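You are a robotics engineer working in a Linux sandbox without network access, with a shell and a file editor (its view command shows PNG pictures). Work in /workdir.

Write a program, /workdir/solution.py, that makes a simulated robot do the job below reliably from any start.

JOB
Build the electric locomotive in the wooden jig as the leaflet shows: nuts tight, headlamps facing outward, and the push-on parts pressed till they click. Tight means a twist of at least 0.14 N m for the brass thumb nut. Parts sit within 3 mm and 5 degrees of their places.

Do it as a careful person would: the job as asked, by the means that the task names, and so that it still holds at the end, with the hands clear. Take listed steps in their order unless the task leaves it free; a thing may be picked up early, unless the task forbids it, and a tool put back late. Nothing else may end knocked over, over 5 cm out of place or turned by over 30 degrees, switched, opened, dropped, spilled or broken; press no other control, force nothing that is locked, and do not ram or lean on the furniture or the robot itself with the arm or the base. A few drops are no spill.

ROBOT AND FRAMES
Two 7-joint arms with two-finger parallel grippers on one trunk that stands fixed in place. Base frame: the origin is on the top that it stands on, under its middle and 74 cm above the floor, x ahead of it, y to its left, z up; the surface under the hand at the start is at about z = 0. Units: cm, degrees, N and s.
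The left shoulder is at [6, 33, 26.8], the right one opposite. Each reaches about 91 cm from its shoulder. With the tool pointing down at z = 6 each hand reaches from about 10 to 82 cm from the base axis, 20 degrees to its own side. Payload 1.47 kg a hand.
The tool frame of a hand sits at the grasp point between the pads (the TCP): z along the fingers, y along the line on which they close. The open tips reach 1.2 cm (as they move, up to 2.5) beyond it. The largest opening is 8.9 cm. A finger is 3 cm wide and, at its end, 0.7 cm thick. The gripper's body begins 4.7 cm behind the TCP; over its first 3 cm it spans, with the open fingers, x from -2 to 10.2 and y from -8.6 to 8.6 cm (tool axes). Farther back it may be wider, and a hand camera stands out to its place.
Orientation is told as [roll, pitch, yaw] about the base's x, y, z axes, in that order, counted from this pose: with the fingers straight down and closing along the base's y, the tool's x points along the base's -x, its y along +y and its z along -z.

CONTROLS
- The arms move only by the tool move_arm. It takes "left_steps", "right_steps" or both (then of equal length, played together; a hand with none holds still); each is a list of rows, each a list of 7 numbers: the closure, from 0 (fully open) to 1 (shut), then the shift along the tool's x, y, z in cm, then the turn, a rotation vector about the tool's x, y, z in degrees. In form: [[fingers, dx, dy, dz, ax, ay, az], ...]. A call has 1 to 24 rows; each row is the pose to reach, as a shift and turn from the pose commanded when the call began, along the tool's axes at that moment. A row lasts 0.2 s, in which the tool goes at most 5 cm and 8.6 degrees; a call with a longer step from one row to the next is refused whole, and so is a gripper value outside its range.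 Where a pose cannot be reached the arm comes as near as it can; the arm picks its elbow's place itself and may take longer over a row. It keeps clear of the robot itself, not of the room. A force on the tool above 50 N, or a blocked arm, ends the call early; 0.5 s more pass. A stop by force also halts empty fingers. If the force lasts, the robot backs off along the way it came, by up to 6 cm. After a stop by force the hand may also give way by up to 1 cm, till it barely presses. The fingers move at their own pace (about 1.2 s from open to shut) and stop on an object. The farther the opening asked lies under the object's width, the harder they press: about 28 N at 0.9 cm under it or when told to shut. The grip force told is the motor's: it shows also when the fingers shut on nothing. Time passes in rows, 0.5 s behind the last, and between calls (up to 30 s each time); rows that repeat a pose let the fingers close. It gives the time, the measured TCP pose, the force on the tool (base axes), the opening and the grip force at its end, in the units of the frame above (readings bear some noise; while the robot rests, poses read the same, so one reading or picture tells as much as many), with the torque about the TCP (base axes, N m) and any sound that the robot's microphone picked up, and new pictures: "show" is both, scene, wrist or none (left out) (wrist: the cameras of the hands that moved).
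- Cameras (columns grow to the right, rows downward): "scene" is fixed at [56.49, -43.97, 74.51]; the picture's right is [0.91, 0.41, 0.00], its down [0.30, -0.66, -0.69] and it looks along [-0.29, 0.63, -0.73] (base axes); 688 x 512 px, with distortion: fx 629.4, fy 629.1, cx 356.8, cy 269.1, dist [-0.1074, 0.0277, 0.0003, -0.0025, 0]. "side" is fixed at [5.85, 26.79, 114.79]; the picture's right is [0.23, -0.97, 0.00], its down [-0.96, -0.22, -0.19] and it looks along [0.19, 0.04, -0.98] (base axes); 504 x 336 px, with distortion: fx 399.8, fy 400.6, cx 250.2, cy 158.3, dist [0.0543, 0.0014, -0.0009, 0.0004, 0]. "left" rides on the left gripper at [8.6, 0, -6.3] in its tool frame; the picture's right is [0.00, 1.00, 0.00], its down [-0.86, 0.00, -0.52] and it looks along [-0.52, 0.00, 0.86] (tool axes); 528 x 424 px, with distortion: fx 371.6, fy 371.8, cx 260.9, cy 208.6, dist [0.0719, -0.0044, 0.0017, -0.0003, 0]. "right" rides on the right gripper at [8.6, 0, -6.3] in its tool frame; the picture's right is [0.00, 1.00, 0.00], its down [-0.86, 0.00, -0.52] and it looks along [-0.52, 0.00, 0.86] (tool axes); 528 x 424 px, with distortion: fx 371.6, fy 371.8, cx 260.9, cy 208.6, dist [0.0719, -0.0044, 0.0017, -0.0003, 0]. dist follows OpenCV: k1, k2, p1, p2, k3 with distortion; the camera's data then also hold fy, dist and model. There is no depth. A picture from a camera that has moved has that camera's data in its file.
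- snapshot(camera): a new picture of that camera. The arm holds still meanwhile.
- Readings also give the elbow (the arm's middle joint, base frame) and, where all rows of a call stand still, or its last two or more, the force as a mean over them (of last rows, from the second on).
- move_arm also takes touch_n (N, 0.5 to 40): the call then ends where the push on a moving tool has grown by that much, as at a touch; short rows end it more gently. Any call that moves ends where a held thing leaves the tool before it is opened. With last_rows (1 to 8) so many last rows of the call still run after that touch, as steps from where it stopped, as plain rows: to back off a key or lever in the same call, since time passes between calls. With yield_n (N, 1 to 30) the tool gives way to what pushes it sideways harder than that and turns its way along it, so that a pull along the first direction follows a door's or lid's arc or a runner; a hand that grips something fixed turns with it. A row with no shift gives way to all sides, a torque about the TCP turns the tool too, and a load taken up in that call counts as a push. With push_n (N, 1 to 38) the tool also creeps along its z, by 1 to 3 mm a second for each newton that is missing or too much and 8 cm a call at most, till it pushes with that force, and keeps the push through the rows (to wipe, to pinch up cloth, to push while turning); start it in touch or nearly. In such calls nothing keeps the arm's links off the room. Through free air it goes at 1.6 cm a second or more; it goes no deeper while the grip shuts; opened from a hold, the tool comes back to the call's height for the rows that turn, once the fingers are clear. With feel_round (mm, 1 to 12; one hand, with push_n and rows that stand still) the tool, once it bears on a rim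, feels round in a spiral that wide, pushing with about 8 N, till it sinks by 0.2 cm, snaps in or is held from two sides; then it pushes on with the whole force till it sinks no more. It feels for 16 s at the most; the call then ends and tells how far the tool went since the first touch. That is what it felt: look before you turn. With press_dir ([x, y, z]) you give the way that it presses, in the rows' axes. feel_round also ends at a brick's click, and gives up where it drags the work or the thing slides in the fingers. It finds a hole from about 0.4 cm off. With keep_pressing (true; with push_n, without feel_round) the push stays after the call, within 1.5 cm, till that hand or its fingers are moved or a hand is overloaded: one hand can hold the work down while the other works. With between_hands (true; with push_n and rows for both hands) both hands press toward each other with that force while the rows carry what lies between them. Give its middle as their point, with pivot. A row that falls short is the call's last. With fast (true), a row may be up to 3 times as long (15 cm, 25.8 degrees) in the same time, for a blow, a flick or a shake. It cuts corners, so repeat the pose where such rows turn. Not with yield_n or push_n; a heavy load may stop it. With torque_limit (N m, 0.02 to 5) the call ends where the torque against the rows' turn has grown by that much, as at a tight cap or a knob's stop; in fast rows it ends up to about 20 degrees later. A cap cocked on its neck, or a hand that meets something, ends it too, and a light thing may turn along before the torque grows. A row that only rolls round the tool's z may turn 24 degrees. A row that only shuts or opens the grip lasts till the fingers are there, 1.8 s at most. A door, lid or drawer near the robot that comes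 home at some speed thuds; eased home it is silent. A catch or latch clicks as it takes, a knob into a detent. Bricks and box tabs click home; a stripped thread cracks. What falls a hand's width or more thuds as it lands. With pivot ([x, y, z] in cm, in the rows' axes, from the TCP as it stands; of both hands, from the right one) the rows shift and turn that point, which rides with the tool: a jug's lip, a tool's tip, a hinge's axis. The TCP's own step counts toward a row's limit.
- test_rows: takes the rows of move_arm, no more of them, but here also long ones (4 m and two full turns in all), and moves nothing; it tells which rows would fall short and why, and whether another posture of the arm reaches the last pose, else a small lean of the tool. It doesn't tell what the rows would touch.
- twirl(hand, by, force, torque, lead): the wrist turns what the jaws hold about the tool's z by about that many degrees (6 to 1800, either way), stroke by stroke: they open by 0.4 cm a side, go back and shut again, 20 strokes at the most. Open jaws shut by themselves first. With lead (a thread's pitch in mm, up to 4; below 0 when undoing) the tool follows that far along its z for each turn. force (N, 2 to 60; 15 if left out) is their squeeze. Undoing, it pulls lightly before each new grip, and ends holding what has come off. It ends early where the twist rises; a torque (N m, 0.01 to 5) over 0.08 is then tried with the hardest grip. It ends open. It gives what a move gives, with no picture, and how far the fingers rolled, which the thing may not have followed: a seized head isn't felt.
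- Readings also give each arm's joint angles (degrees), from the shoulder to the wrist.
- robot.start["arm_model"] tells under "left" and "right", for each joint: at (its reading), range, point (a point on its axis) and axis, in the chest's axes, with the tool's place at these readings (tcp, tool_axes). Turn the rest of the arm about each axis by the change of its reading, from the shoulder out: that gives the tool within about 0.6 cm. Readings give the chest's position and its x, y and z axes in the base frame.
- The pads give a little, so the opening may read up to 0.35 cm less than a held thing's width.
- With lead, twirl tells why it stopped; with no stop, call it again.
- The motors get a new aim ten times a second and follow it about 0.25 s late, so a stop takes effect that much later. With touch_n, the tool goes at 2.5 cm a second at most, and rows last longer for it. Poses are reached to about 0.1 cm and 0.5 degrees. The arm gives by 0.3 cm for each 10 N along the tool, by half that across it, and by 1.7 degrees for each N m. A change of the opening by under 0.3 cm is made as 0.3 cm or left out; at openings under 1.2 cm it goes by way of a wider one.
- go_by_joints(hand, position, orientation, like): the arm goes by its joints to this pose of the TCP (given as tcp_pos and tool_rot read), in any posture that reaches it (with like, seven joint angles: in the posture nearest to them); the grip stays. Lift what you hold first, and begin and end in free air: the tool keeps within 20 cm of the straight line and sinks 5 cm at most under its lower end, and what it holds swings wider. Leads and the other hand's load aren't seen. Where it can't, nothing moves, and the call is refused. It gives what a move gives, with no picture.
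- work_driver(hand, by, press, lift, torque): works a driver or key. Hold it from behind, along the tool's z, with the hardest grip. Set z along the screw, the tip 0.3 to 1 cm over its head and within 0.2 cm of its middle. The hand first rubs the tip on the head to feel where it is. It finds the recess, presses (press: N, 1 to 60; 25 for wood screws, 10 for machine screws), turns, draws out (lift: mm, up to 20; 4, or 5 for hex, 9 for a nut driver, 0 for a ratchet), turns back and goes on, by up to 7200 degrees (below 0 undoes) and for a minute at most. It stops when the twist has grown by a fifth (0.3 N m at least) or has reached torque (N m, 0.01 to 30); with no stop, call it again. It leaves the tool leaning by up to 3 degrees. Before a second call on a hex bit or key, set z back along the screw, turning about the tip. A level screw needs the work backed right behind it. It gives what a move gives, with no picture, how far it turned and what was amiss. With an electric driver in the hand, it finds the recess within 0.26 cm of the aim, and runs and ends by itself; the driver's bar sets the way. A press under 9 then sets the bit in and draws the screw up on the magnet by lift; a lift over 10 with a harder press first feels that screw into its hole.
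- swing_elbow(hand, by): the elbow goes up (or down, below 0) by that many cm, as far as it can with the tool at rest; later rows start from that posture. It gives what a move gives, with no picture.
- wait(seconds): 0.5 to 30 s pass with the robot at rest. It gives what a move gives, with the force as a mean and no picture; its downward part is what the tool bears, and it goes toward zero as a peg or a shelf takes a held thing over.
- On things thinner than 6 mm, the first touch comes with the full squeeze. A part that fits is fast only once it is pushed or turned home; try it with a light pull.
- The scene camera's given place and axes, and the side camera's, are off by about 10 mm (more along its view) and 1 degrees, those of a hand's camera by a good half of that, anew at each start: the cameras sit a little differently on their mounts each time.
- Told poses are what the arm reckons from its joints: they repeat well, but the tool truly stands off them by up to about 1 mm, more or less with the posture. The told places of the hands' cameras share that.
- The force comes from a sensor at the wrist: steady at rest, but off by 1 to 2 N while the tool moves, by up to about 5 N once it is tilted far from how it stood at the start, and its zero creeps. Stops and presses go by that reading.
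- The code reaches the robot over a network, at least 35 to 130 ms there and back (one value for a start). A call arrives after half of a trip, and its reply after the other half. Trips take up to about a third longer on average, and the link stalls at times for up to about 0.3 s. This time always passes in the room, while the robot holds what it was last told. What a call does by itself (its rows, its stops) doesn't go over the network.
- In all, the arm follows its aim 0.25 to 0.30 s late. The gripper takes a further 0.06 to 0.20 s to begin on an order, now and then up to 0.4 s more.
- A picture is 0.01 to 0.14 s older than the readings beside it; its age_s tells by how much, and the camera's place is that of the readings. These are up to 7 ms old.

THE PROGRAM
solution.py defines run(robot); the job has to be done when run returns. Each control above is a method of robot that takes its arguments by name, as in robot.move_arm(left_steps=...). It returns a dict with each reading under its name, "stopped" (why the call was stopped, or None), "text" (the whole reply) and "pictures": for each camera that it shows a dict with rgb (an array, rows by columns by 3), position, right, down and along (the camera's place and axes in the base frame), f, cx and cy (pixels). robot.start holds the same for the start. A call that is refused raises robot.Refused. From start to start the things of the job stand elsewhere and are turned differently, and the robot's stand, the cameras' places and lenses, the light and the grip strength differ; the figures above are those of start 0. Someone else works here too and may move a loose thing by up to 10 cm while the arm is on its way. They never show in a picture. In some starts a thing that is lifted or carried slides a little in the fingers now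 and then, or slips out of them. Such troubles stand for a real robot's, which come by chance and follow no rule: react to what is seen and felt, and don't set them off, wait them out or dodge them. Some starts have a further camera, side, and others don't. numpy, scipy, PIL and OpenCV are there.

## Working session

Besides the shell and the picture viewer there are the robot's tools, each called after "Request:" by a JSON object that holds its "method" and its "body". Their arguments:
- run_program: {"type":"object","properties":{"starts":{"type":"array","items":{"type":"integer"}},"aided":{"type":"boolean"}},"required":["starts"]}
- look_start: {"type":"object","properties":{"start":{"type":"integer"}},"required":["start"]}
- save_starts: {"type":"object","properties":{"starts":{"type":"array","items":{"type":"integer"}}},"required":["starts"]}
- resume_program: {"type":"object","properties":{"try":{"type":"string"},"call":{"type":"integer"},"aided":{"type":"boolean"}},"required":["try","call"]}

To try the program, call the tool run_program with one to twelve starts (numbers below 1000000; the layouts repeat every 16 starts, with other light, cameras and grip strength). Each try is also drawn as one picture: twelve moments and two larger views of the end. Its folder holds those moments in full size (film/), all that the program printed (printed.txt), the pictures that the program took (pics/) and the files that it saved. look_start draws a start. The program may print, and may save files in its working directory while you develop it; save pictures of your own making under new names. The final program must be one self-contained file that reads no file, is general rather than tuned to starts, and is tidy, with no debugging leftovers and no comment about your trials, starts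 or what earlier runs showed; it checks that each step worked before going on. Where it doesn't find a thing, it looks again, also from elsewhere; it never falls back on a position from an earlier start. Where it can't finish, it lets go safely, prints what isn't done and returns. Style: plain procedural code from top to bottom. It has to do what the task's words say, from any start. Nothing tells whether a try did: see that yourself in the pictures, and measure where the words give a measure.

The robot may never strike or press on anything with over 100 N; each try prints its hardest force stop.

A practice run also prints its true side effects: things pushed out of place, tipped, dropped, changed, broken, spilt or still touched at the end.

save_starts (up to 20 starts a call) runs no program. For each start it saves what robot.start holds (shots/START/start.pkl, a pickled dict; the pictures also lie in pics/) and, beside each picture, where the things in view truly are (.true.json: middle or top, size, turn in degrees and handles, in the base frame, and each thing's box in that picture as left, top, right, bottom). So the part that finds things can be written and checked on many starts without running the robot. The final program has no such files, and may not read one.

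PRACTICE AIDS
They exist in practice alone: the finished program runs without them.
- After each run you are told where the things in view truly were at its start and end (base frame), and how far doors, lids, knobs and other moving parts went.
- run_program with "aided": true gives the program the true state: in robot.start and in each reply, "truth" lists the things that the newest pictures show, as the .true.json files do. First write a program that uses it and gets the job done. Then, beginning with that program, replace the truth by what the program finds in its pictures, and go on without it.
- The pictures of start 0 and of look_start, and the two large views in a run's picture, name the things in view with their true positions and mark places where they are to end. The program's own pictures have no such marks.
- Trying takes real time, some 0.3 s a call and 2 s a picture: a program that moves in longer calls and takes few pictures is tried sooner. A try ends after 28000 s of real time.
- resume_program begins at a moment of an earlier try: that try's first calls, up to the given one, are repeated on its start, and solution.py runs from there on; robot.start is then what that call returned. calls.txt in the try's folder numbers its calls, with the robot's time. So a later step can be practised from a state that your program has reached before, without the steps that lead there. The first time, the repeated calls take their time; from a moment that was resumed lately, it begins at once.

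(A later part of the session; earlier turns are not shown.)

```bash
cd /workdir; cat src/g_move.py src/h_map.py src/j_survey.py
```

```text
# ---------------------------------------------------------------- moving through free air

def load_points(hand):
    """Points on the fingers and on what they hold, in the tool's axes."""
    points = finger_points(float(reading(hand, "opening")))
    if state["held"][hand]:
        thing, grip = state["held"][hand]
        skin = MODELS[thing["kind"]]["skin"]
        points = np.vstack([points, apply(grip, skin[thinned(np.arange(len(skin)), 400)])])
    return points


def sweep(stops):
    """Closely spaced joint angles on the way through the given ones."""
    return np.vstack([np.linspace(a, b, 2 + int((np.abs(b - a) * [1, 1, 0.5, 0.7, 0.4, 0.4, 0.2]).max() / 1.2))
                      for a, b in zip(stops, stops[1:])])


def way_is_clear(hand, stops, maps):
    """Whether the way by the joints keeps its distance, or at least as much of it as its two ends have."""
    angles = sweep(stops)
    poses = forward(hand, angles)[0]
    for gaps, wanted in ((arm_room(hand, angles, maps, reading(other(hand), "joint angles")), 2.0),
                         (hand_room(poses, load_points(hand), maps, 1.0), 1.5),
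                         (hand_room(poses, body_points(float(reading(hand, "opening"))), maps, 1.0), 2.0)):
        first = gaps[0] if gaps[0] < 0 else np.clip(gaps[0], 0.25, wanted)
        last = np.clip(gaps[-1], 0.25, wanted)
        between = max(min(first, last), 0.25)
        if (gaps + 0.01 < np.interp(np.linspace(0, 4, len(gaps)), [0, 1, 3, 4], [first, between, between, last])).any():
            return False
    return True


def at_height(T, height):
    return raised(T, max(0.0, height - T[2, 3]))


def around_shoulder(hand, bearing, radius, height):
    place = shoulder(hand)[:2] + radius * np.array([np.cos(np.radians(bearing)), np.sin(np.radians(bearing))])
    return tool((*place, height), bearing + 180)


def bearing_of(hand, T):
    x, y = T[:2, 3] - shoulder(hand)[:2]
    return np.degrees(np.arctan2(y, x))


def find_way(hand, goal, maps, detours=(False, True)):
    """The lowest clear way to a pose: straight up, by the joints, straight down. None if there is none."""
    start, now = hand_pose(hand), reading(hand, "joint angles")
    for detour in detours:
        for height in (0, 8, 10, 12, 14, 16, 19, 22, 26, 30, 36):
            stops = [at_height(start, height), at_height(goal, height), goal]
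            if detour:
                stops[1:1] = [around_shoulder(hand, bearing_of(hand, T), 35, max(T[2, 3], 12)) for T in stops[:2]]
            angles, strain = inverse(hand, stops)
            lift, reached = inverse(hand, stops[0], now)
            angles[0], strain[0] = (lift[0], reached[0]) if height > start[2, 3] else (now, 0)
            if np.isfinite(strain).all() and way_is_clear(hand, angles[:-1], maps):
                if arm_room(hand, sweep(angles[-2:]), maps, reading(other(hand), "joint angles")).min() > 0:
                    return stops[:-1], angles[:-1]
    return None


def checked(hand, reply, goal):
    if reply["stopped"] or norm(gap(hand_pose(hand), goal) * [1, 1, 1, 0.2, 0.2, 0.2]) > 1.0:
        raise Trouble(f"the {hand} arm stopped on its way: {reply['stopped']}")


def jump(hand, goal, angles):
    turn = Rotation.from_matrix(goal[:3, :3] @ DOWN).as_euler("xyz", degrees=True)
    checked(hand, command("go_by_joints", hand=hand, position=goal[:3, 3].tolist(), orientation=turn.tolist(),
                          like=angles.tolist()), goal)


def follow(hand, before, after, goal):
    """Goes from one posture to another by the joints; where that is refused, in short straight pieces."""
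    try:
        jump(hand, goal, after)
    except Refusal:
        note("REFUSAL FALLBACK")
        for T in list(forward(hand, sweep([before, after])[6:-3:6])[0]) + [goal]:
            checked(hand, glide(hand, T), T)


def travel(hand, goal):
    way = find_way(hand, goal, obstacles())
    if way is None:
        raise Trouble(f"the {hand} arm has no clear way")
    stops, angles = way
    if stops[0][2, 3] > hand_pose(hand)[2, 3] + 0.2:
        checked(hand, glide(hand, stops[0]), stops[0])
    for stop, before, after in zip(stops[1:], angles, angles[1:]):
        pieces = np.linspace(before, after, 2 + int(abs(after[0] - before[0]) / 55))
        for first, last, T in zip(pieces, pieces[1:], list(forward(hand, pieces)[0][1:-1]) + [stop]):
            follow(hand, first, last, T)
    if stops[-1][2, 3] > goal[2, 3] + 0.01:
        checked(hand, glide(hand, goal, step=3.0), goal)


def with_room(hand, poses):
    """Those of the poses at which the arm, the hand and its load keep well clear of everything."""
    poses, maps = np.array(poses), obstacles()
    angles, strain = inverse(hand, poses)
    clear = np.isfinite(strain) & (arm_room(hand, angles, maps, reading(other(hand), "joint angles")) > 0.5)
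    points = np.vstack([load_points(hand), finger_points(WIDEST), body_points(WIDEST)])
    return poses[clear & (hand_room(poses, points, maps, 1.0) >= 1)]


def travel_to_any(hand, poses):
    """Goes to the first of some poses to which there is a way. Returns whether there was one."""
    for goal in with_room(hand, poses)[:4]:
        if find_way(hand, goal, obstacles()):
            travel(hand, goal)
            return True
    return False


def parking(hand):
    return around_shoulder(hand, 15 if hand == "left" else -45, 27, 50)


def park(hand):
    if norm(hand_pose(hand)[:3, 3] - parking(hand)[:3, 3]) > 2:
        travel(hand, parking(hand))


def camera_at(hand, position, yaw, tilt):
    T = tool(position, yaw, tilt)
    T[:3, 3] -= T[:3, :3] @ state["mount"][hand][:3, 3]
    return T


def looking_at(hand, point, distance, yaw, tilt):
    along = (tool((0, 0, 0), yaw, tilt) @ state["mount"][hand])[:3, 2]
    return camera_at(hand, point - distance * along, yaw, tilt)


# ---------------------------------------------------------------- telling the table from what stands on it

def tints(view):
    """The picture as logarithms of brightness, yellowness and redness."""
    logs = np.log(cv2.GaussianBlur(view["rgb"].astype(np.float32), (0, 0), 0.7) + 4)
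    return cv2.transform(logs, np.array([[0, 1, 0], [0, 1, -1], [1, -1.3, 0.3]], np.float32))


def learn_wood(views):
    """The commonest yellowish tint in one camera's pictures."""
    found = np.vstack([tints(view)[:280:4, ::4].reshape(-1, 3) for view in views])
    found = found[(found[:, 1] > 0.24) & (found[:, 0] > 4.0)]
    middle = np.median(found, 0)
    for width in (3, 2, 1, 1, 1):
        middle = np.median(found[(np.abs(found - middle) < np.array([0.5, 0.06, 0.02]) * width).all(1)], 0)
    return middle


def silhouette(view, solids):
    """Which pixels the given pairs of kind and pose cover."""
    mask = np.zeros(view["rgb"].shape[:2], np.uint8)
    for kind, T in solids:
        corners = MODELS[kind]["corners"]
        pixels = np.rint(8 * project(view, apply(T, np.vstack(corners)))).astype(np.int32)
        for solid in np.split(pixels, np.cumsum([len(c) for c in corners])[:-1]):
            cv2.fillConvexPoly(mask, cv2.convexHull(solid), 1, shift=3)
    return mask


def finger_mask(view):
    return silhouette(view, [("finger", F) for F in finger_poses(view)])


def find_fingers(views):
    """Shifts a camera's mount until the fingers cover what stays dark in all its pictures."""
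    hand = views[0]["hand"]
    brightest = np.max([view["rgb"][220:-10, :, 1] for view in views], 0)
    dark = cv2.threshold(brightest, 0, 1, cv2.THRESH_BINARY_INV + cv2.THRESH_OTSU)[1]

    def mismatch(shift):
        state["mount"][hand] = state["told mount"][hand] @ pose(shift)
        return np.count_nonzero(finger_mask(views[0])[220:-10] != dark)
    options = dict(initial_simplex=np.vstack([np.zeros(3), 0.5 * np.eye(3)]), xatol=0.02, fatol=20)
    mismatch(minimize(mismatch, np.zeros(3), method="Nelder-Mead", options=options).x)


def colours(view):
    """Tints as differences from the table's, with its light and shade taken out; also marks the bare table."""
    if "colours" not in view:
        found = tints(view) - state["wood"][view["hand"]].astype(np.float32)
        light, yellow, red = cv2.split(found)
        glare = np.clip(view["rgb"][..., 0] - np.float32(215), 0, None) / 40
        alike = (yellow > -0.1 - 0.04 * glare) & (yellow < 0.17) & (red < 0.1) & (red > -0.045 - 0.06 * glare)
        alike &= cv2.morphologyEx(light, cv2.MORPH_GRADIENT, np.ones((5, 5), np.uint8)) < 0.3
        weight = (alike & (light > -0.9)).astype(np.float32)
        total, count = (cv2.GaussianBlur(cv2.resize(a, None, fx=0.25, fy=0.25, interpolation=cv2.INTER_AREA), (0, 0), 5)
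                        for a in (weight * light, weight))
        found[..., 0] -= cv2.resize((total - 0.001) / (count + 0.01), light.shape[::-1])
        found[view["rgb"][..., 1] > 246, 1:] = np.nan
        view["fingers"] = view["covered"] = cv2.dilate(finger_mask(view), np.ones((7, 7), np.uint8)) > 0
        bare = alike & (found[..., 0] > -0.45) & (found[..., 0] < 0.25) & ~view["fingers"]
        view["bare"] = cv2.medianBlur(bare.astype(np.uint8), 3) > 0
        view["colours"] = found
    return view["colours"]


def fits(found, limits):
    """Whether colours lie within a paint's limits. Glare has no tint and is judged by its brightness."""
    return ~((found < limits[..., 0::2]) | (found > limits[..., 1::2])).any(-1)


def lookup(view, points):
    """Which points a view shows, and their rows and columns."""
    pixels = project(view, points)
    column, row = (np.rint(pixels[..., k]).astype(np.int32).clip(0, view["rgb"].shape[1 - k] - 1) for k in (0, 1))
    return inside(view, pixels) & ~view["fingers"][row, column], (row, column)


def tally(views, points, mask="bare"):
    """In how many views each point is seen, and in how many of them it lies within a mask."""
    seen, within = np.zeros((2,) + points.shape[:-1], np.uint8)
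    for view in views:
        colours(view)
        shown, pixels = lookup(view, points)
        shown &= norm(points - camera(view)[:3, 3], axis=-1) < 85
        seen += shown
        within += shown & view[mask][pixels]
    return seen, within


FLOOR = np.dstack([GRID, np.zeros(GRID.shape[:2])])[::2, ::2]


def largest_patch(mask):
    mask = cv2.morphologyEx(mask.astype(np.uint8), cv2.MORPH_OPEN, np.ones((7, 7), np.uint8))
    labels = cv2.connectedComponents(mask)[1]
    return (labels == np.bincount(labels.ravel(), mask.ravel()).argmax()) & (mask > 0)


def find_walls(views):
    """How far ahead and to the left the table is known to reach."""
    top = largest_patch(tally(views, FLOOR)[1] > 0)
    return FLOOR[top.sum(1) > 24, 0, 0].max(initial=55) - 0.5, FLOOR[0, top.sum(0) > 24, 1].max(initial=50) - 0.5


def fixtures(far, left):
    """A height map of the walls and of the robot's post."""
    return np.float32(TALL) * ((GRID[..., 0] > far) | (GRID[..., 1] > left) | (norm(GRID, axis=-1) < 5.5))


# ---------------------------------------------------------------- looking the table over

# Where the cameras go, 42 cm up: x, y, yaw and tilt. Those of the second round need to know where the walls are.
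LOOKOUTS = dict(left=[(33, 33, 180, 5), (34, 4, 140, 8), (50, 4, 150, 30), (52, 34, 180, 30), (33, 36, 70, 10)],
                right=[(33, -33, 180, 5), (30, -8, 210, 8), (50, -4, 210, 30), (52, -34, 180, 30), (42, -54, 150, 22)])
FAR_LOOKOUTS = [(46, 56, 215, 25), (22, 66, 245, 15), (50, 76, 225, 30), (20, 86, 255, 28)]


def look_from(hand, goals):
    """Pictures from those of the poses that the arm can get to."""
    park(other(hand))
    views = []
    for goal in goals:
        if find_way(hand, goal, obstacles()):
            travel(hand, goal)
            views.append(look(hand))
    return views


def tour(hand, lookouts, shift=0.0):
    return look_from(hand, [camera_at(hand, (x - shift, y + shift, 42), yaw + 3 * shift, tilt) for x, y, yaw, tilt in lookouts])


def work_area():
    reach = np.min([norm(GRID - shoulder(hand)[:2], axis=-1) for hand in HANDS], 0)
    return (fixtures(*state["walls"]) == 0) & (GRID[..., 0] > -8) & (reach > 7) & (reach < 84)


def map_clutter(views, where):
    """Enters the walls, the leaflet and whatever else the views show there but is no known thing."""
    cover(views, solids_of(on_the_table()) + [("leaflet", state["leaflet"])])
    heights = np.zeros(where.shape, np.float32)
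    for patch in patches(views, where):
        if len(patch) * CELL ** 2 > 1.5:
            levels = np.arange(1.0, 16)
            solid = np.cumprod(tally(views, patch[:, None] * [1, 1, 0] + levels[:, None] * UP)[1] == 0, axis=1)
            heights[cells(patch)] = solid.sum(1) + 1
    seen = np.zeros(where.shape, bool)
    seen[where] = tally(views, np.insert(GRID[where], 2, 0, 1))[0] > 0
    state["unknown"] = np.where(seen, heights, state["unknown"])
    stand = np.zeros(where.shape, np.float32)
    stamp(stand, "leaflet", state["leaflet"])
    state["clutter"] = np.maximum.reduce([fixtures(*state["walls"]), cv2.dilate(stand, np.ones((4, 4))), state["unknown"]])


def first_survey():
    """Finds the walls, the leaflet, the jig and the parts, and calibrates the cameras on them."""
    for hand in HANDS:
        T = around_shoulder(hand, 0, 33, 33)
        jump(hand, T, inverse(hand, T)[0][0])
    views = []
    for hand in HANDS[::-1]:
        own = tour(hand, LOOKOUTS[hand])
        find_fingers(own)
        state["wood"][hand] = learn_wood(own)
        views += own
    calibrate(views, [], (4, 3, 2, 1.5))
    state["clutter"] = fixtures(*find_walls(views))
    views += tour("left", FAR_LOOKOUTS)
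    state["walls"] = find_walls(views)
    jig = find_jig(views)
    calibrate(views, [jig], (5, 3, 2))
    state.update(things=[jig], leaflet=find_leaflet(views, *state["walls"]), unknown=np.float32(6) * work_area())
    recognise(views, work_area(), as_laid_out)
    calibrate(views, state["things"], (4, 3, 2, 1.5))
    map_clutter(views, work_area())
```

```bash
cd /workdir; cat src/i_find.py src/k_plan.py
```

```text
# ---------------------------------------------------------------- finding the parts

KIT = dict(chassis=1, wheelset=2, motor=1, footplate=1, disc=2, nut=2, board=1, speaker=1, cab=1, bonnet=2,
           coupling=2, roof=1, pantograph=1, lamp=2)
ROUND = ("disc", "nut", "speaker")
ONE_WAY = ("bonnet", "coupling", "lamp")
UPRIGHT, ON_A_SIDE = [(0, 0, 0)], [(90, 0, 0), (-90, 0, 0)]
ON_THE_TABLE = (1, 1, 0.03, 0.1, 0.1, 15)


def resting(kind, turn):
    """The pose of a part that is turned over and lies on the table with its middle at the origin."""
    T = pose(turn=turn)
    return flat(*-middle(kind, T)[:2], -apply(T, np.vstack(MODELS[kind]["corners"]))[:, 2].min()) @ T


def placements(places, yaws, rest):
    poses = np.repeat([[flat(0, 0, 0, yaw) @ rest for yaw in yaws]], len(places), 0)
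    poses[:, :, :2, 3] += np.array(places)[:, None, :2]
    return poses.reshape(-1, 4, 4)


def likeness(kind, poses, views, most):
    """For each pose: the share of a part's surface that shows its paint, less the share that shows the bare table."""
    model = MODELS[kind]
    area = np.cumsum(model["area"] * (model["facing"] @ poses[0][2, :3] > -0.5))
    i = np.searchsorted(area, (np.arange(most) + 0.5) / most * area[-1])
    points = carried(poses, model["skin"][i])
    total, weight, possible = 0, 1e-9, 0
    for view in views:
        found = colours(view)
        rays = unit(np.einsum("na,nab->nb", camera(view)[:3, 3] - points.mean(1), poses[:, :3, :3]))
        facing = np.clip(rays @ model["facing"][i].T, 0, None)
        shown, pixels = lookup(view, points)
        shown &= ~view["covered"][pixels]
        total += (facing * shown * (fits(found[pixels], model["limits"][i]) * 1.0 - view["bare"][pixels])).sum(1)
        weight += (facing * shown).sum(1)
        possible += facing.sum(1)
    return total / (0.75 * weight + 0.25 * possible)


def climb(kind, T, views, steps, most):
    """Shifts and turns a part on the table, in ever smaller steps, to where the colours agree best."""
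    for step in steps:
        turn = np.degrees(2 * step / extent(kind).max())
        for _ in range(5):
            here = middle(kind, T) * [1, 1, 0]
            places = here + apply(flat(0, 0, 0, yaw_of(T)), lattice([0, -step, step], [0, -step, step], [0]))
            poses = placements(places, [0] if kind in ROUND else [0, -turn, turn], pose(-here) @ T)
            merits = likeness(kind, poses, views, most)
            T = poses[merits.argmax()]
            if merits.argmax() == 0:
                break
    return T, merits.max()


def pixels_per_cm(view, point):
    return focal(view)[0] / norm(point - camera(view)[:3, 3])


def standing_free(kind, T, views):
    """The share of a band round a part's outline that shows the table or other known things."""
    free = []
    for view in views:
        scale = pixels_per_cm(view, T[:3, 3])
        distance = cv2.distanceTransform(1 - silhouette(view, [(kind, T)]), cv2.DIST_L2, 3)
        free += [(view["bare"] | view["covered"])[(distance > 3.5 + 0.1 * scale) & (distance < 4.5 + 0.5 * scale)]]
    return np.concatenate(free + [[0]]).mean()


def judged(kind, T, views):
    """A guess, fitted to the edges and given a merit."""
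    scale = max(pixels_per_cm(view, T[:3, 3]) for view in views)
    change, match = refine([(kind, T)], views, ON_THE_TABLE, 1.2 + scale * np.array([0.2, 0.1, 0.04, 0.03]), most=350)
    T = change @ T
    colour = max(0, likeness(kind, T[None], views, 300)[0])
    return dict(kind=kind, pose=T, merit=match * colour * (0.3 + 0.7 * standing_free(kind, T, views)))


def best_views(views, points):
    """The three views that show most of some points, from near and from above."""
    merits = []
    for view in views:
        colours(view)
        shown, pixels = lookup(view, points)
        ray = camera(view)[:3, 3] - points.mean(0)
        merits.append(np.mean(shown & ~view["covered"][pixels]) ** 2 * ray[2] / norm(ray) ** 2)
    return [views[k] for k in np.argsort(merits)[:-4:-1] if merits[k] > 0.45 * max(merits)]


def cover(views, solids):
    """Marks the pixels that known things account for."""
    for view in views:
        colours(view)
        shown = [(kind, T) for kind, T in solids if inside(view, project(view, apply(T, MODELS[kind]["edge"]))).any()]
        view["covered"] = view["fingers"] | (cv2.dilate(silhouette(view, shown), np.ones((7, 7), np.uint8)) > 0)


def patches(views, where):
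    """Groups of cells at which something stands that no known thing accounts for."""
    points = np.c_[GRID[where], np.full(where.sum(), 0.9)]
    seen, bare = tally(views, points)
    solid = np.zeros(where.shape, np.uint8)
    solid[where] = (bare == 0) & (seen > tally(views, points, "covered")[1])
    solid = cv2.morphologyEx(solid, cv2.MORPH_OPEN, np.ones((2, 2), np.uint8), anchor=(0, 0))
    count, labels = cv2.connectedComponents(cv2.dilate(solid, np.ones((3, 3), np.uint8)))
    cells_, labels = GRID[solid > 0], labels[solid > 0]
    return [np.insert(cells_[labels == k], 2, 0.9, 1) for k in range(1, count) if (labels == k).sum() * CELL ** 2 > 0.6]


def likely_poses(kind, rest, places, views):
    """The few ways in which a part at rest near some places would agree best with the colours there."""
    upright, length = rest[2, 2] > 0.9, extent(kind).max()
    period = 360 if kind in ONE_WAY or not upright else 1 if kind in ROUND else 180
    yaws = np.arange(0, period, 7.5 if length > 8 else 15)
    poses = placements(places, yaws, rest)
    merits = likeness(kind, poses, views, 50).reshape(len(places), -1)
    best = merits.max(0)
    peaks = (best >= np.roll(best, 1)) & (best >= np.roll(best, -1)) & (best > max(0.2, best.max() - 0.25))
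    chosen = []
    for k in np.argsort(-best):
        if peaks[k] and all(abs(wrap(yaws[k] - yaws[j], period)) > 35 for j in chosen):
            chosen.append(k)
    steps = np.array([2, 1, 0.5]) * (0.12 + 0.02 * length)
    return [climb(kind, poses[merits[:, k].argmax() * len(yaws) + k], views, steps, int(80 + 16 * length))
            for k in chosen[:4]]


def guesses(patch, views, kinds, turns):
    """What a patch could be: each kind of part that suits its size and colours, in its likeliest poses."""
    views, found = best_views(views, patch), []
    centre, sides, _ = cv2.minAreaRect(np.float32(patch[:, :2]))
    places = np.vstack([centre, thinned(patch[:, :2], 10), (thinned(patch[:, :2], 9) + centre) / 2])
    for kind in kinds if views else []:
        for turn in turns(kind):
            rest = resting(kind, turn)
            size = np.abs(rest[:3, :3]) @ extent(kind)
            room_for_it = 2.2 * np.prod(size[:2] + 0.5 * size[2] + 1)
            if max(sides) + CELL > 0.55 * size[:2].max() and len(patch) * CELL ** 2 < room_for_it:
                found += [(kind, T, colour * (0.3 + 0.7 * standing_free(kind, T, views)))
                          for T, colour in likely_poses(kind, rest, places, views) if colour > 0.35]
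    return [judged(kind, T, views) for kind, T, merit in found if merit > max(0.3, 0.7 * max(f[2] for f in found))]


def solids_of(things):
    return [(thing["kind"], thing["pose"]) for thing in things]


def overlap(a, b):
    reach = min(extent(a["kind"]).min(), extent(b["kind"]).min()) / 4
    return any(depths(MODELS[p["kind"]], apply(inv(p["pose"]) @ q["pose"], thinned(MODELS[q["kind"]]["skin"], 200))).min() < -0.2
               or norm(middle(p["kind"], p["pose"]) - middle(q["kind"], q["pose"])) < 4 * reach for p, q in ((a, b), (b, a)))


def missing():
    return [kind for kind, count in KIT.items() if sum(thing["kind"] == kind for thing in state["things"]) < count]


def recognise(views, where, turns):
    """Adds the missing parts that the views show to the known things, the plainest first."""
    tried = {}
    for floor in (0.3, 0.2, 0.12):
        cover(views, solids_of(state["things"]) + [("leaflet", state["leaflet"])])
        found = []
        for patch in patches(views, where) if missing() else []:
            key = (len(patch), *patch.mean(0).round(1))
            if key not in tried:
                tried[key] = guesses(patch, views, missing(), turns)
            found += tried[key]
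        for guess in sorted(found, key=lambda guess: -guess["merit"]):
            if guess["merit"] > floor and guess["kind"] in missing() and not any(overlap(guess, t) for t in state["things"]):
                state["things"].append(guess)


def as_laid_out(kind):
    return UPRIGHT + ON_A_SIDE * (kind == "lamp")


def find_jig(views):
    for view in views:
        view["beech"] = fits(colours(view), np.array(PAINTS["beech"]))
    seen, beech = tally(views, FLOOR + 1.2 * UP, "beech")
    share = cv2.blur(np.float32(beech / np.maximum(seen, 1)), (5, 5))
    patch = FLOOR[largest_patch((share > 0.5) & (FLOOR[..., 0] > 8))]
    if len(patch) < 100:
        raise Trouble("the jig is not in sight")
    views = best_views(views, patch)
    poses = placements(np.vstack([patch.mean(0), thinned(patch, 60)]), range(0, 180, 6), np.eye(4))
    T = climb("jig", poses[likeness("jig", poses, views, 100).argmax()], views, (1, 0.5, 0.25), 400)[0]
    change, match = refine([("jig", T)], views, ON_THE_TABLE, (6, 4, 2.5, 1.5))
    return dict(kind="jig", pose=change @ T, merit=match)


def find_leaflet(views, far, left):
    """Finds the stand by its paper, then fits its foot to where the bare table ends."""
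    poses = placements(lattice(far - np.array([19, 21, 23]), np.arange(-60, left - 19, 2.0), [0]), [0], np.eye(4))
    T = poses[likeness("leaflet", poses, views, 200).argmax()]
    bare = tally(views, FLOOR)[1] > 0
    band = lattice(np.arange(-3.25, 12, 0.5), np.arange(-24.25, 24.5, 0.5), [0])
    outside = np.where((band[:, 0] < -0.3) | (np.abs(band[:, 1]) > 21.3), 1, -1)
    for step in (2, 1, 1, 0.5, 0.5, 0.25):
        poses = np.array([T @ flat(x, y, 0, 2 * turn) for x, y, turn in lattice(*[(0, -step, step)] * 3)])
        T = poses[((bare[cells(carried(poses, band), 2 * CELL)] - 0.5) @ outside).argmax()]
    return T


# ---------------------------------------------------------------- choosing hand, grip and way

# The pairs of faces by which each part can be held: the axis across them, the two ends of the part along that
# axis, and the span of the faces sideways and upward.
FACES = dict(
    chassis=[("y", -1.2, 1.2, -2.5, 2.5, 0, 1.6)],
    wheelset=[("y", -1.9, 1.9, -0.9, 0.9, 0.55, 2.35), ("x", -1.45, 1.45, 1.5, 1.5, 1.3, 1.6),
              ("x", -1.45, 1.45, -1.5, -1.5, 1.3, 1.6)],
    motor=[("y", -0.85, 0.85, -1.7, 1.7, 0.3, 1.7), ("z", 0, 2.0, -1.7, 1.7, -0.6, 0.6)],
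    footplate=[("y", -2.9, 2.9, -3, 3, 0.5, 1.4)],
    disc=[("y", -1.7, 1.7, 0, 0, 0, 1.4)],
    nut=[("y", -1.1, 1.1, 0, 0, 0, 1.1)],
    board=[("x", -1.3, 1.3, -2, 2, 0, 1.0), ("y", -2.05, 2.05, -1.3, 1.3, 0, 1.0)],
    speaker=[("y", -1.1, 1.1, 0, 0, 0.9, 1.4)],
    cab=[("y", -2.8, 2.8, -2.5, 2.5, 2, 5.2), ("x", -2.95, 2.95, -2.5, 2.5, 2, 5.2)],
    bonnet=[("y", -2.2, 2.2, -2.5, 2.5, 0.5, 2.45), ("x", -3.1, 3.1, -2, 2, 0.5, 3.0)],
    coupling=[("y", -0.6, 0.6, -0.6, 0.6, 0, 1.5), ("x", -0.6, 1.8, 0, 0, 0, 1.0)],
    roof=[("y", -1.4, 1.4, -2, 2, 1.45, 2.1), ("x", -2.0, 2.0, -1.2, 1.2, 1.45, 2.1), ("x", -3.3, 3.3, -2, 2, 0.6, 1.25)],
    pantograph=[("y", -1.2, 1.2, 0.5, 1.9, 0, 0.8), ("y", -1.2, 1.2, -1.9, -0.5, 0, 0.8),
                ("x", -2.23, 2.23, -0.9, 0.9, 1.5, 1.6)],
    lamp=[("y", -0.6, 0.6, -0.5, 0.5, 0, 1.5), ("x", -0.8, 0.7, -0.25, 0.25, 1.15, 1.65), ("z", 0, 2.0, -0.5, 0.5, 0, 0)])
# The grips that leave room in the seat: the number of the pair of faces, the offset and the height of the fingertips.
FITTING = dict(chassis=[(0, 0, 0.35)], wheelset=[(0, 0, 0.7)], motor=[(0, 0, 1.05)], footplate=[(0, 0, 0.35)],
               disc=[(0, 0, 0.55)], nut=[(0, 0, 0.3)], board=[(0, 0, 0.3)], speaker=[(0, 0, 0.5)],
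               cab=[(0, 0, 3.0), (1, 0, 3.0)], bonnet=[(0, 0, 1.0)], coupling=[(0, 1.0, 0.35)],
               roof=[(0, 0, 1.5)], pantograph=[(0, 2.05, 0.2)], lamp=[(0, 0, 0.25)])
GRIP = np.dtype([("tool", float, (4, 4)), ("width", float), ("penalty", float), ("group", int), ("use", "U7")])
LEANS = (0, 10, 20, 30, 40, 50, 60, 75, 90, 105, 120, 130, 140, 150, 165, 180)
ALL_WAYS_UP = UPRIGHT + ON_A_SIDE + [(0, 90, 0), (0, -90, 0), (180, 0, 0)]
HOVER = 6.0


def tip_places(faces, corners, lean):
    """Places of the fingertips on a pair of faces, with penalties. The first suits turning the part over."""
    back = np.array([np.sin(np.radians(lean)), np.cos(np.radians(lean))])
    aside = back[::-1] * [1, -1]
    low, high = np.array(faces[3::2]), np.array(faces[4::2])
    centre, margin = (low + high) / 2, 1.4 * np.abs(aside) + 0.1
    first = np.clip(centre - 0.7 * back, np.where(back > 0.01, corners.min(0) + margin, -np.inf),
                    np.where(back < -0.01, corners.max(0) - margin, np.inf))
    tips = np.vstack([first, centre + lattice(np.arange(-2.4, 2.5, 0.3), np.arange(-1.2, 1.5, 0.3), [0])[:, :2] @ [aside, back]])
    points = low + (high - low) * lattice(*[np.linspace(0.05, 0.95, 8)] * 2, [0])[:, :2] - tips[:, None]
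    covered = (np.abs(points @ aside) < 1.3) & (points @ back > 0)
    whole = np.prod(np.maximum(high - low, 0.6))
    area = covered.mean(1) * whole
    off_centre = norm((points * covered[..., None]).sum(1) / (covered.sum(1)[:, None] + 1e-9) + tips - centre, axis=1)
    penalty = 3 * np.clip(1 - area / min(whole, 0.8), 0, 1) + off_centre + 0.4 * np.abs((tips - centre) @ aside)
    return [(tip, cost, k == 0) for k, (tip, cost) in enumerate(zip(tips, penalty)) if area[k] > min(0.3, 0.4 * whole)]


@cache
def grips_of(kind):
    """Poses of the tool in a part's axes, in groups of like direction."""
    model, found, group = MODELS[kind], [], 0
    for number, faces in enumerate(FACES[kind]):
        axis, near, far = faces[:3]
        width, reach = far - near, pose((0, 0, -tip_depth(far - near)))
        plane = pose((near + far) / 2 * (np.array(list("xyz")) == axis), dict(x=(0, 0, 90), y=(0, 0, 0), z=(90, 0, 0))[axis])
        corners = apply(inv(plane), np.vstack(model["corners"]))[:, ::2]
        for lean in LEANS + tuple(-lean for lean in LEANS[1:-1]):
            places = [(tip, 1 + cost, "turning" if first else "") for tip, cost, first in tip_places(faces, corners, lean)]
            places += [(tip, 0, "fitting") for k, *tip in FITTING[kind] if k == number and lean == 0]
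            for flip in (0, 180):
                turned = pose(turn=(0, lean, 0)) @ tool((0, 0, 0), flip) @ reach
                tools = np.array([plane @ flat(x, 0, z) @ turned for (x, z), _, _ in places])
                clear = depths(model, carried(tools, body_points(width)[::3]).reshape(-1, 3)).reshape(len(tools), -1).min(1) > 0.5
                edge = carried(inv(tools), model["edge"][thinned(np.arange(len(model["edge"])), 600)])
                between = (np.abs(edge[..., 0]) < 1.7) & (edge[..., 2] < tip_depth(width))
                clear &= ~(between & (np.abs(edge[..., 1]) > width / 2 + 0.1)).any(1)
                found += [(T, width, cost, group, use) for T, (_, cost, use), ok in zip(tools, places, clear) if ok]
                group += 1
    return np.array(found, GRIP)


def likenesses(kind, T):
    """All poses in which a part looks as it does in the given one."""
    period = 15 if kind in ROUND else 360 if kind in ONE_WAY else 180
    return np.array([T @ flat(0, 0, 0, yaw) for yaw in range(0, 360, period)])


def finger_room(poses, width, maps):
    """The room that the fingers have, opened a little or well beyond a width."""
    return np.array([hand_room(poses, finger_points(min(width + spare, WIDEST)), maps, -1) for spare in (0.6, 1.4)])


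def hand_costs(places, grips, maps, seats=False):
    """For each place of a part and each grip: how cramped the hand is (infinite where it has no room)."""
    poses = places[:, None] @ grips["tool"]
    lowest = poses[..., 2, 3] + poses[..., 2, 2] * tip_depth(grips["width"]) - 1.4 * np.abs(poses[..., 2, 0])
    possible = (poses[..., 2, 2] < -0.45) & (poses[..., 2, 0] > -0.68) & (np.abs(poses[..., 2, 1]) < 0.2) & (lowest > 0.06)
    cost = np.where(possible & ((grips["use"] == "fitting") | (not seats)), 0.0, np.inf)
    for width in set(grips["width"]):
        chosen = np.isfinite(cost) & (grips["width"] == width)
        body = hand_room(poses[chosen], body_points(min(width + 1.0, WIDEST)), maps, 0.5)
        fingers = np.ones((2, len(body))) if seats else finger_room(poses[chosen], width, maps)
        cramped = 0.6 * np.clip(2 - body, 0, 2) + 2 * np.clip(0.75 - fingers, 0, 1).sum(0) + np.abs(poses[chosen, 2, 0])
        cost[chosen] = np.where((body > 0.3) & (fingers[0] > 0), cramped, np.inf)
    return cost


def grip_costs(places, grips, maps, seats=False):
    """For each place of a part, hand and grip: how awkward it is to hold the part there."""
    poses, cost = places[:, None] @ grips["tool"], hand_costs(places, grips, maps, seats)
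    costs = np.full((len(places), 2, len(grips)), np.inf)
    for k, hand in enumerate(HANDS):
        wrist = norm(poses[..., :3, 3] - 25 * poses[..., :3, 2] - shoulder(hand), axis=-1)
        chosen = np.isfinite(cost) & (wrist < 80)
        if chosen.any():
            angles, strain = inverse(hand, poses[chosen])
            clear = arm_room(hand, angles, maps, inverse(other(hand), parking(other(hand)))[0])
            costs[:, k][chosen] = np.where(clear > 0, cost[chosen] + strain + 0.5 * np.clip(3 - clear, 0, 3), np.inf)
    return costs.reshape(len(places), -1)


def worth_trying(grips, starts, maps):
    """The grips for fitting and turning, and of each other group those that suit the part's present place best."""
    cost = hand_costs(starts, grips, maps) + grips["penalty"]
    keep = grips["use"] != ""
    for group in set(grips["group"][np.isfinite(cost).any(0)]):
        keep[np.where(grips["group"] == group, cost, np.inf).argmin(1)] = True
    return grips[keep]


def free_spots(thing, maps):
    """Places with room round them: near the part, between the arms and in front of each."""
    taken = (maps[0][..., 0] > 0) | ~work_area() | (GRID[..., 0] < 4)
    distance = cv2.distanceTransform(np.uint8(~taken), cv2.DIST_L2, 5) * CELL - norm(extent(thing["kind"])[:2]) / 2
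    spots = []
    for anchor in (middle(thing["kind"], thing["pose"])[:2], (40, 0), (20, 0), (40, 30), (40, -30), (25, 60)):
        cost = np.where(distance > 1.5, norm(GRID - anchor, axis=-1) + 5 * np.clip(5 - distance, 0, None), np.inf)
        spot = GRID.reshape(-1, 2)[cost.argmin()]
        if np.isfinite(cost.min()) and all(norm(spot - other_spot) > 6 for other_spot in spots):
            spots.append(spot)
    return spots


def plan(thing, seats):
    """The first move on the easiest way of a part to one of its seats, with stops on the table where needed."""
    kind, maps = thing["kind"], obstacles(thing)
    starts = likenesses(kind, thing["pose"])[:12 if kind in ROUND else 1]
    goals = np.vstack([likenesses(kind, seat) for seat in seats])
    seated = len(goals)
    grips = grips_of(kind)[grips_of(kind)["use"] == "fitting"]
    taking, leaving = grip_costs(starts, grips, maps), grip_costs(goals, grips, maps, seats=True)
    if (taking.min(0) + leaving.min(0)).min() > 7:
        grips = worth_trying(grips_of(kind), starts, maps)
        penalty = np.tile(grips["penalty"], 2)
        taking, leaving = grip_costs(starts, grips, maps) + penalty, grip_costs(goals, grips, maps, seats=True)
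        lying = pose(-middle(kind, thing["pose"]) * [1, 1, 0]) @ thing["pose"]
        rests = [resting(kind, (0, 0, 0))] + [lying] * int(lying[2, 2] < 0.9)
        rests += [resting(kind, turn) for turn in ALL_WAYS_UP[1:5] if lying[2, 2] < -0.5]
        stops = np.vstack([placements(free_spots(thing, maps), range(0, 360, 45), rest) for rest in rests])
        useful = np.isfinite(taking).reshape(-1, len(grips)).any(0) | (grips["use"] == "fitting")
        useful |= (grips["use"] == "turning") & (len(rests) > 1)
        at_stops = np.full((len(stops), 2 * len(grips)), np.inf)
        at_stops[:, np.tile(useful, 2)] = grip_costs(stops, grips[useful], maps)
        at_stops += 0.02 * norm(stops[:, :2, 3] - starts[0, :2, 3], axis=1)[:, None]
        onward = np.full(len(stops), np.inf)
        for _ in range(4):
            onward = 5 + (at_stops + penalty + np.minimum(leaving.min(0), (at_stops + onward[:, None]).min(0))).min(1)
        leaving, goals = np.vstack([leaving, at_stops + onward[:, None]]), np.vstack([goals, stops])
    total = taking.min(0) + leaving.min(0)
    best = total.argmin()
    grip, goal = grips[best % len(grips)], leaving[:, best].argmin()
    return dict(cost=total[best], hand=HANDS[best // len(grips)], grip=grip["tool"], width=grip["width"],
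                start=starts[taking[:, best].argmin()], goal=goals[goal], seated=goal < seated)
```

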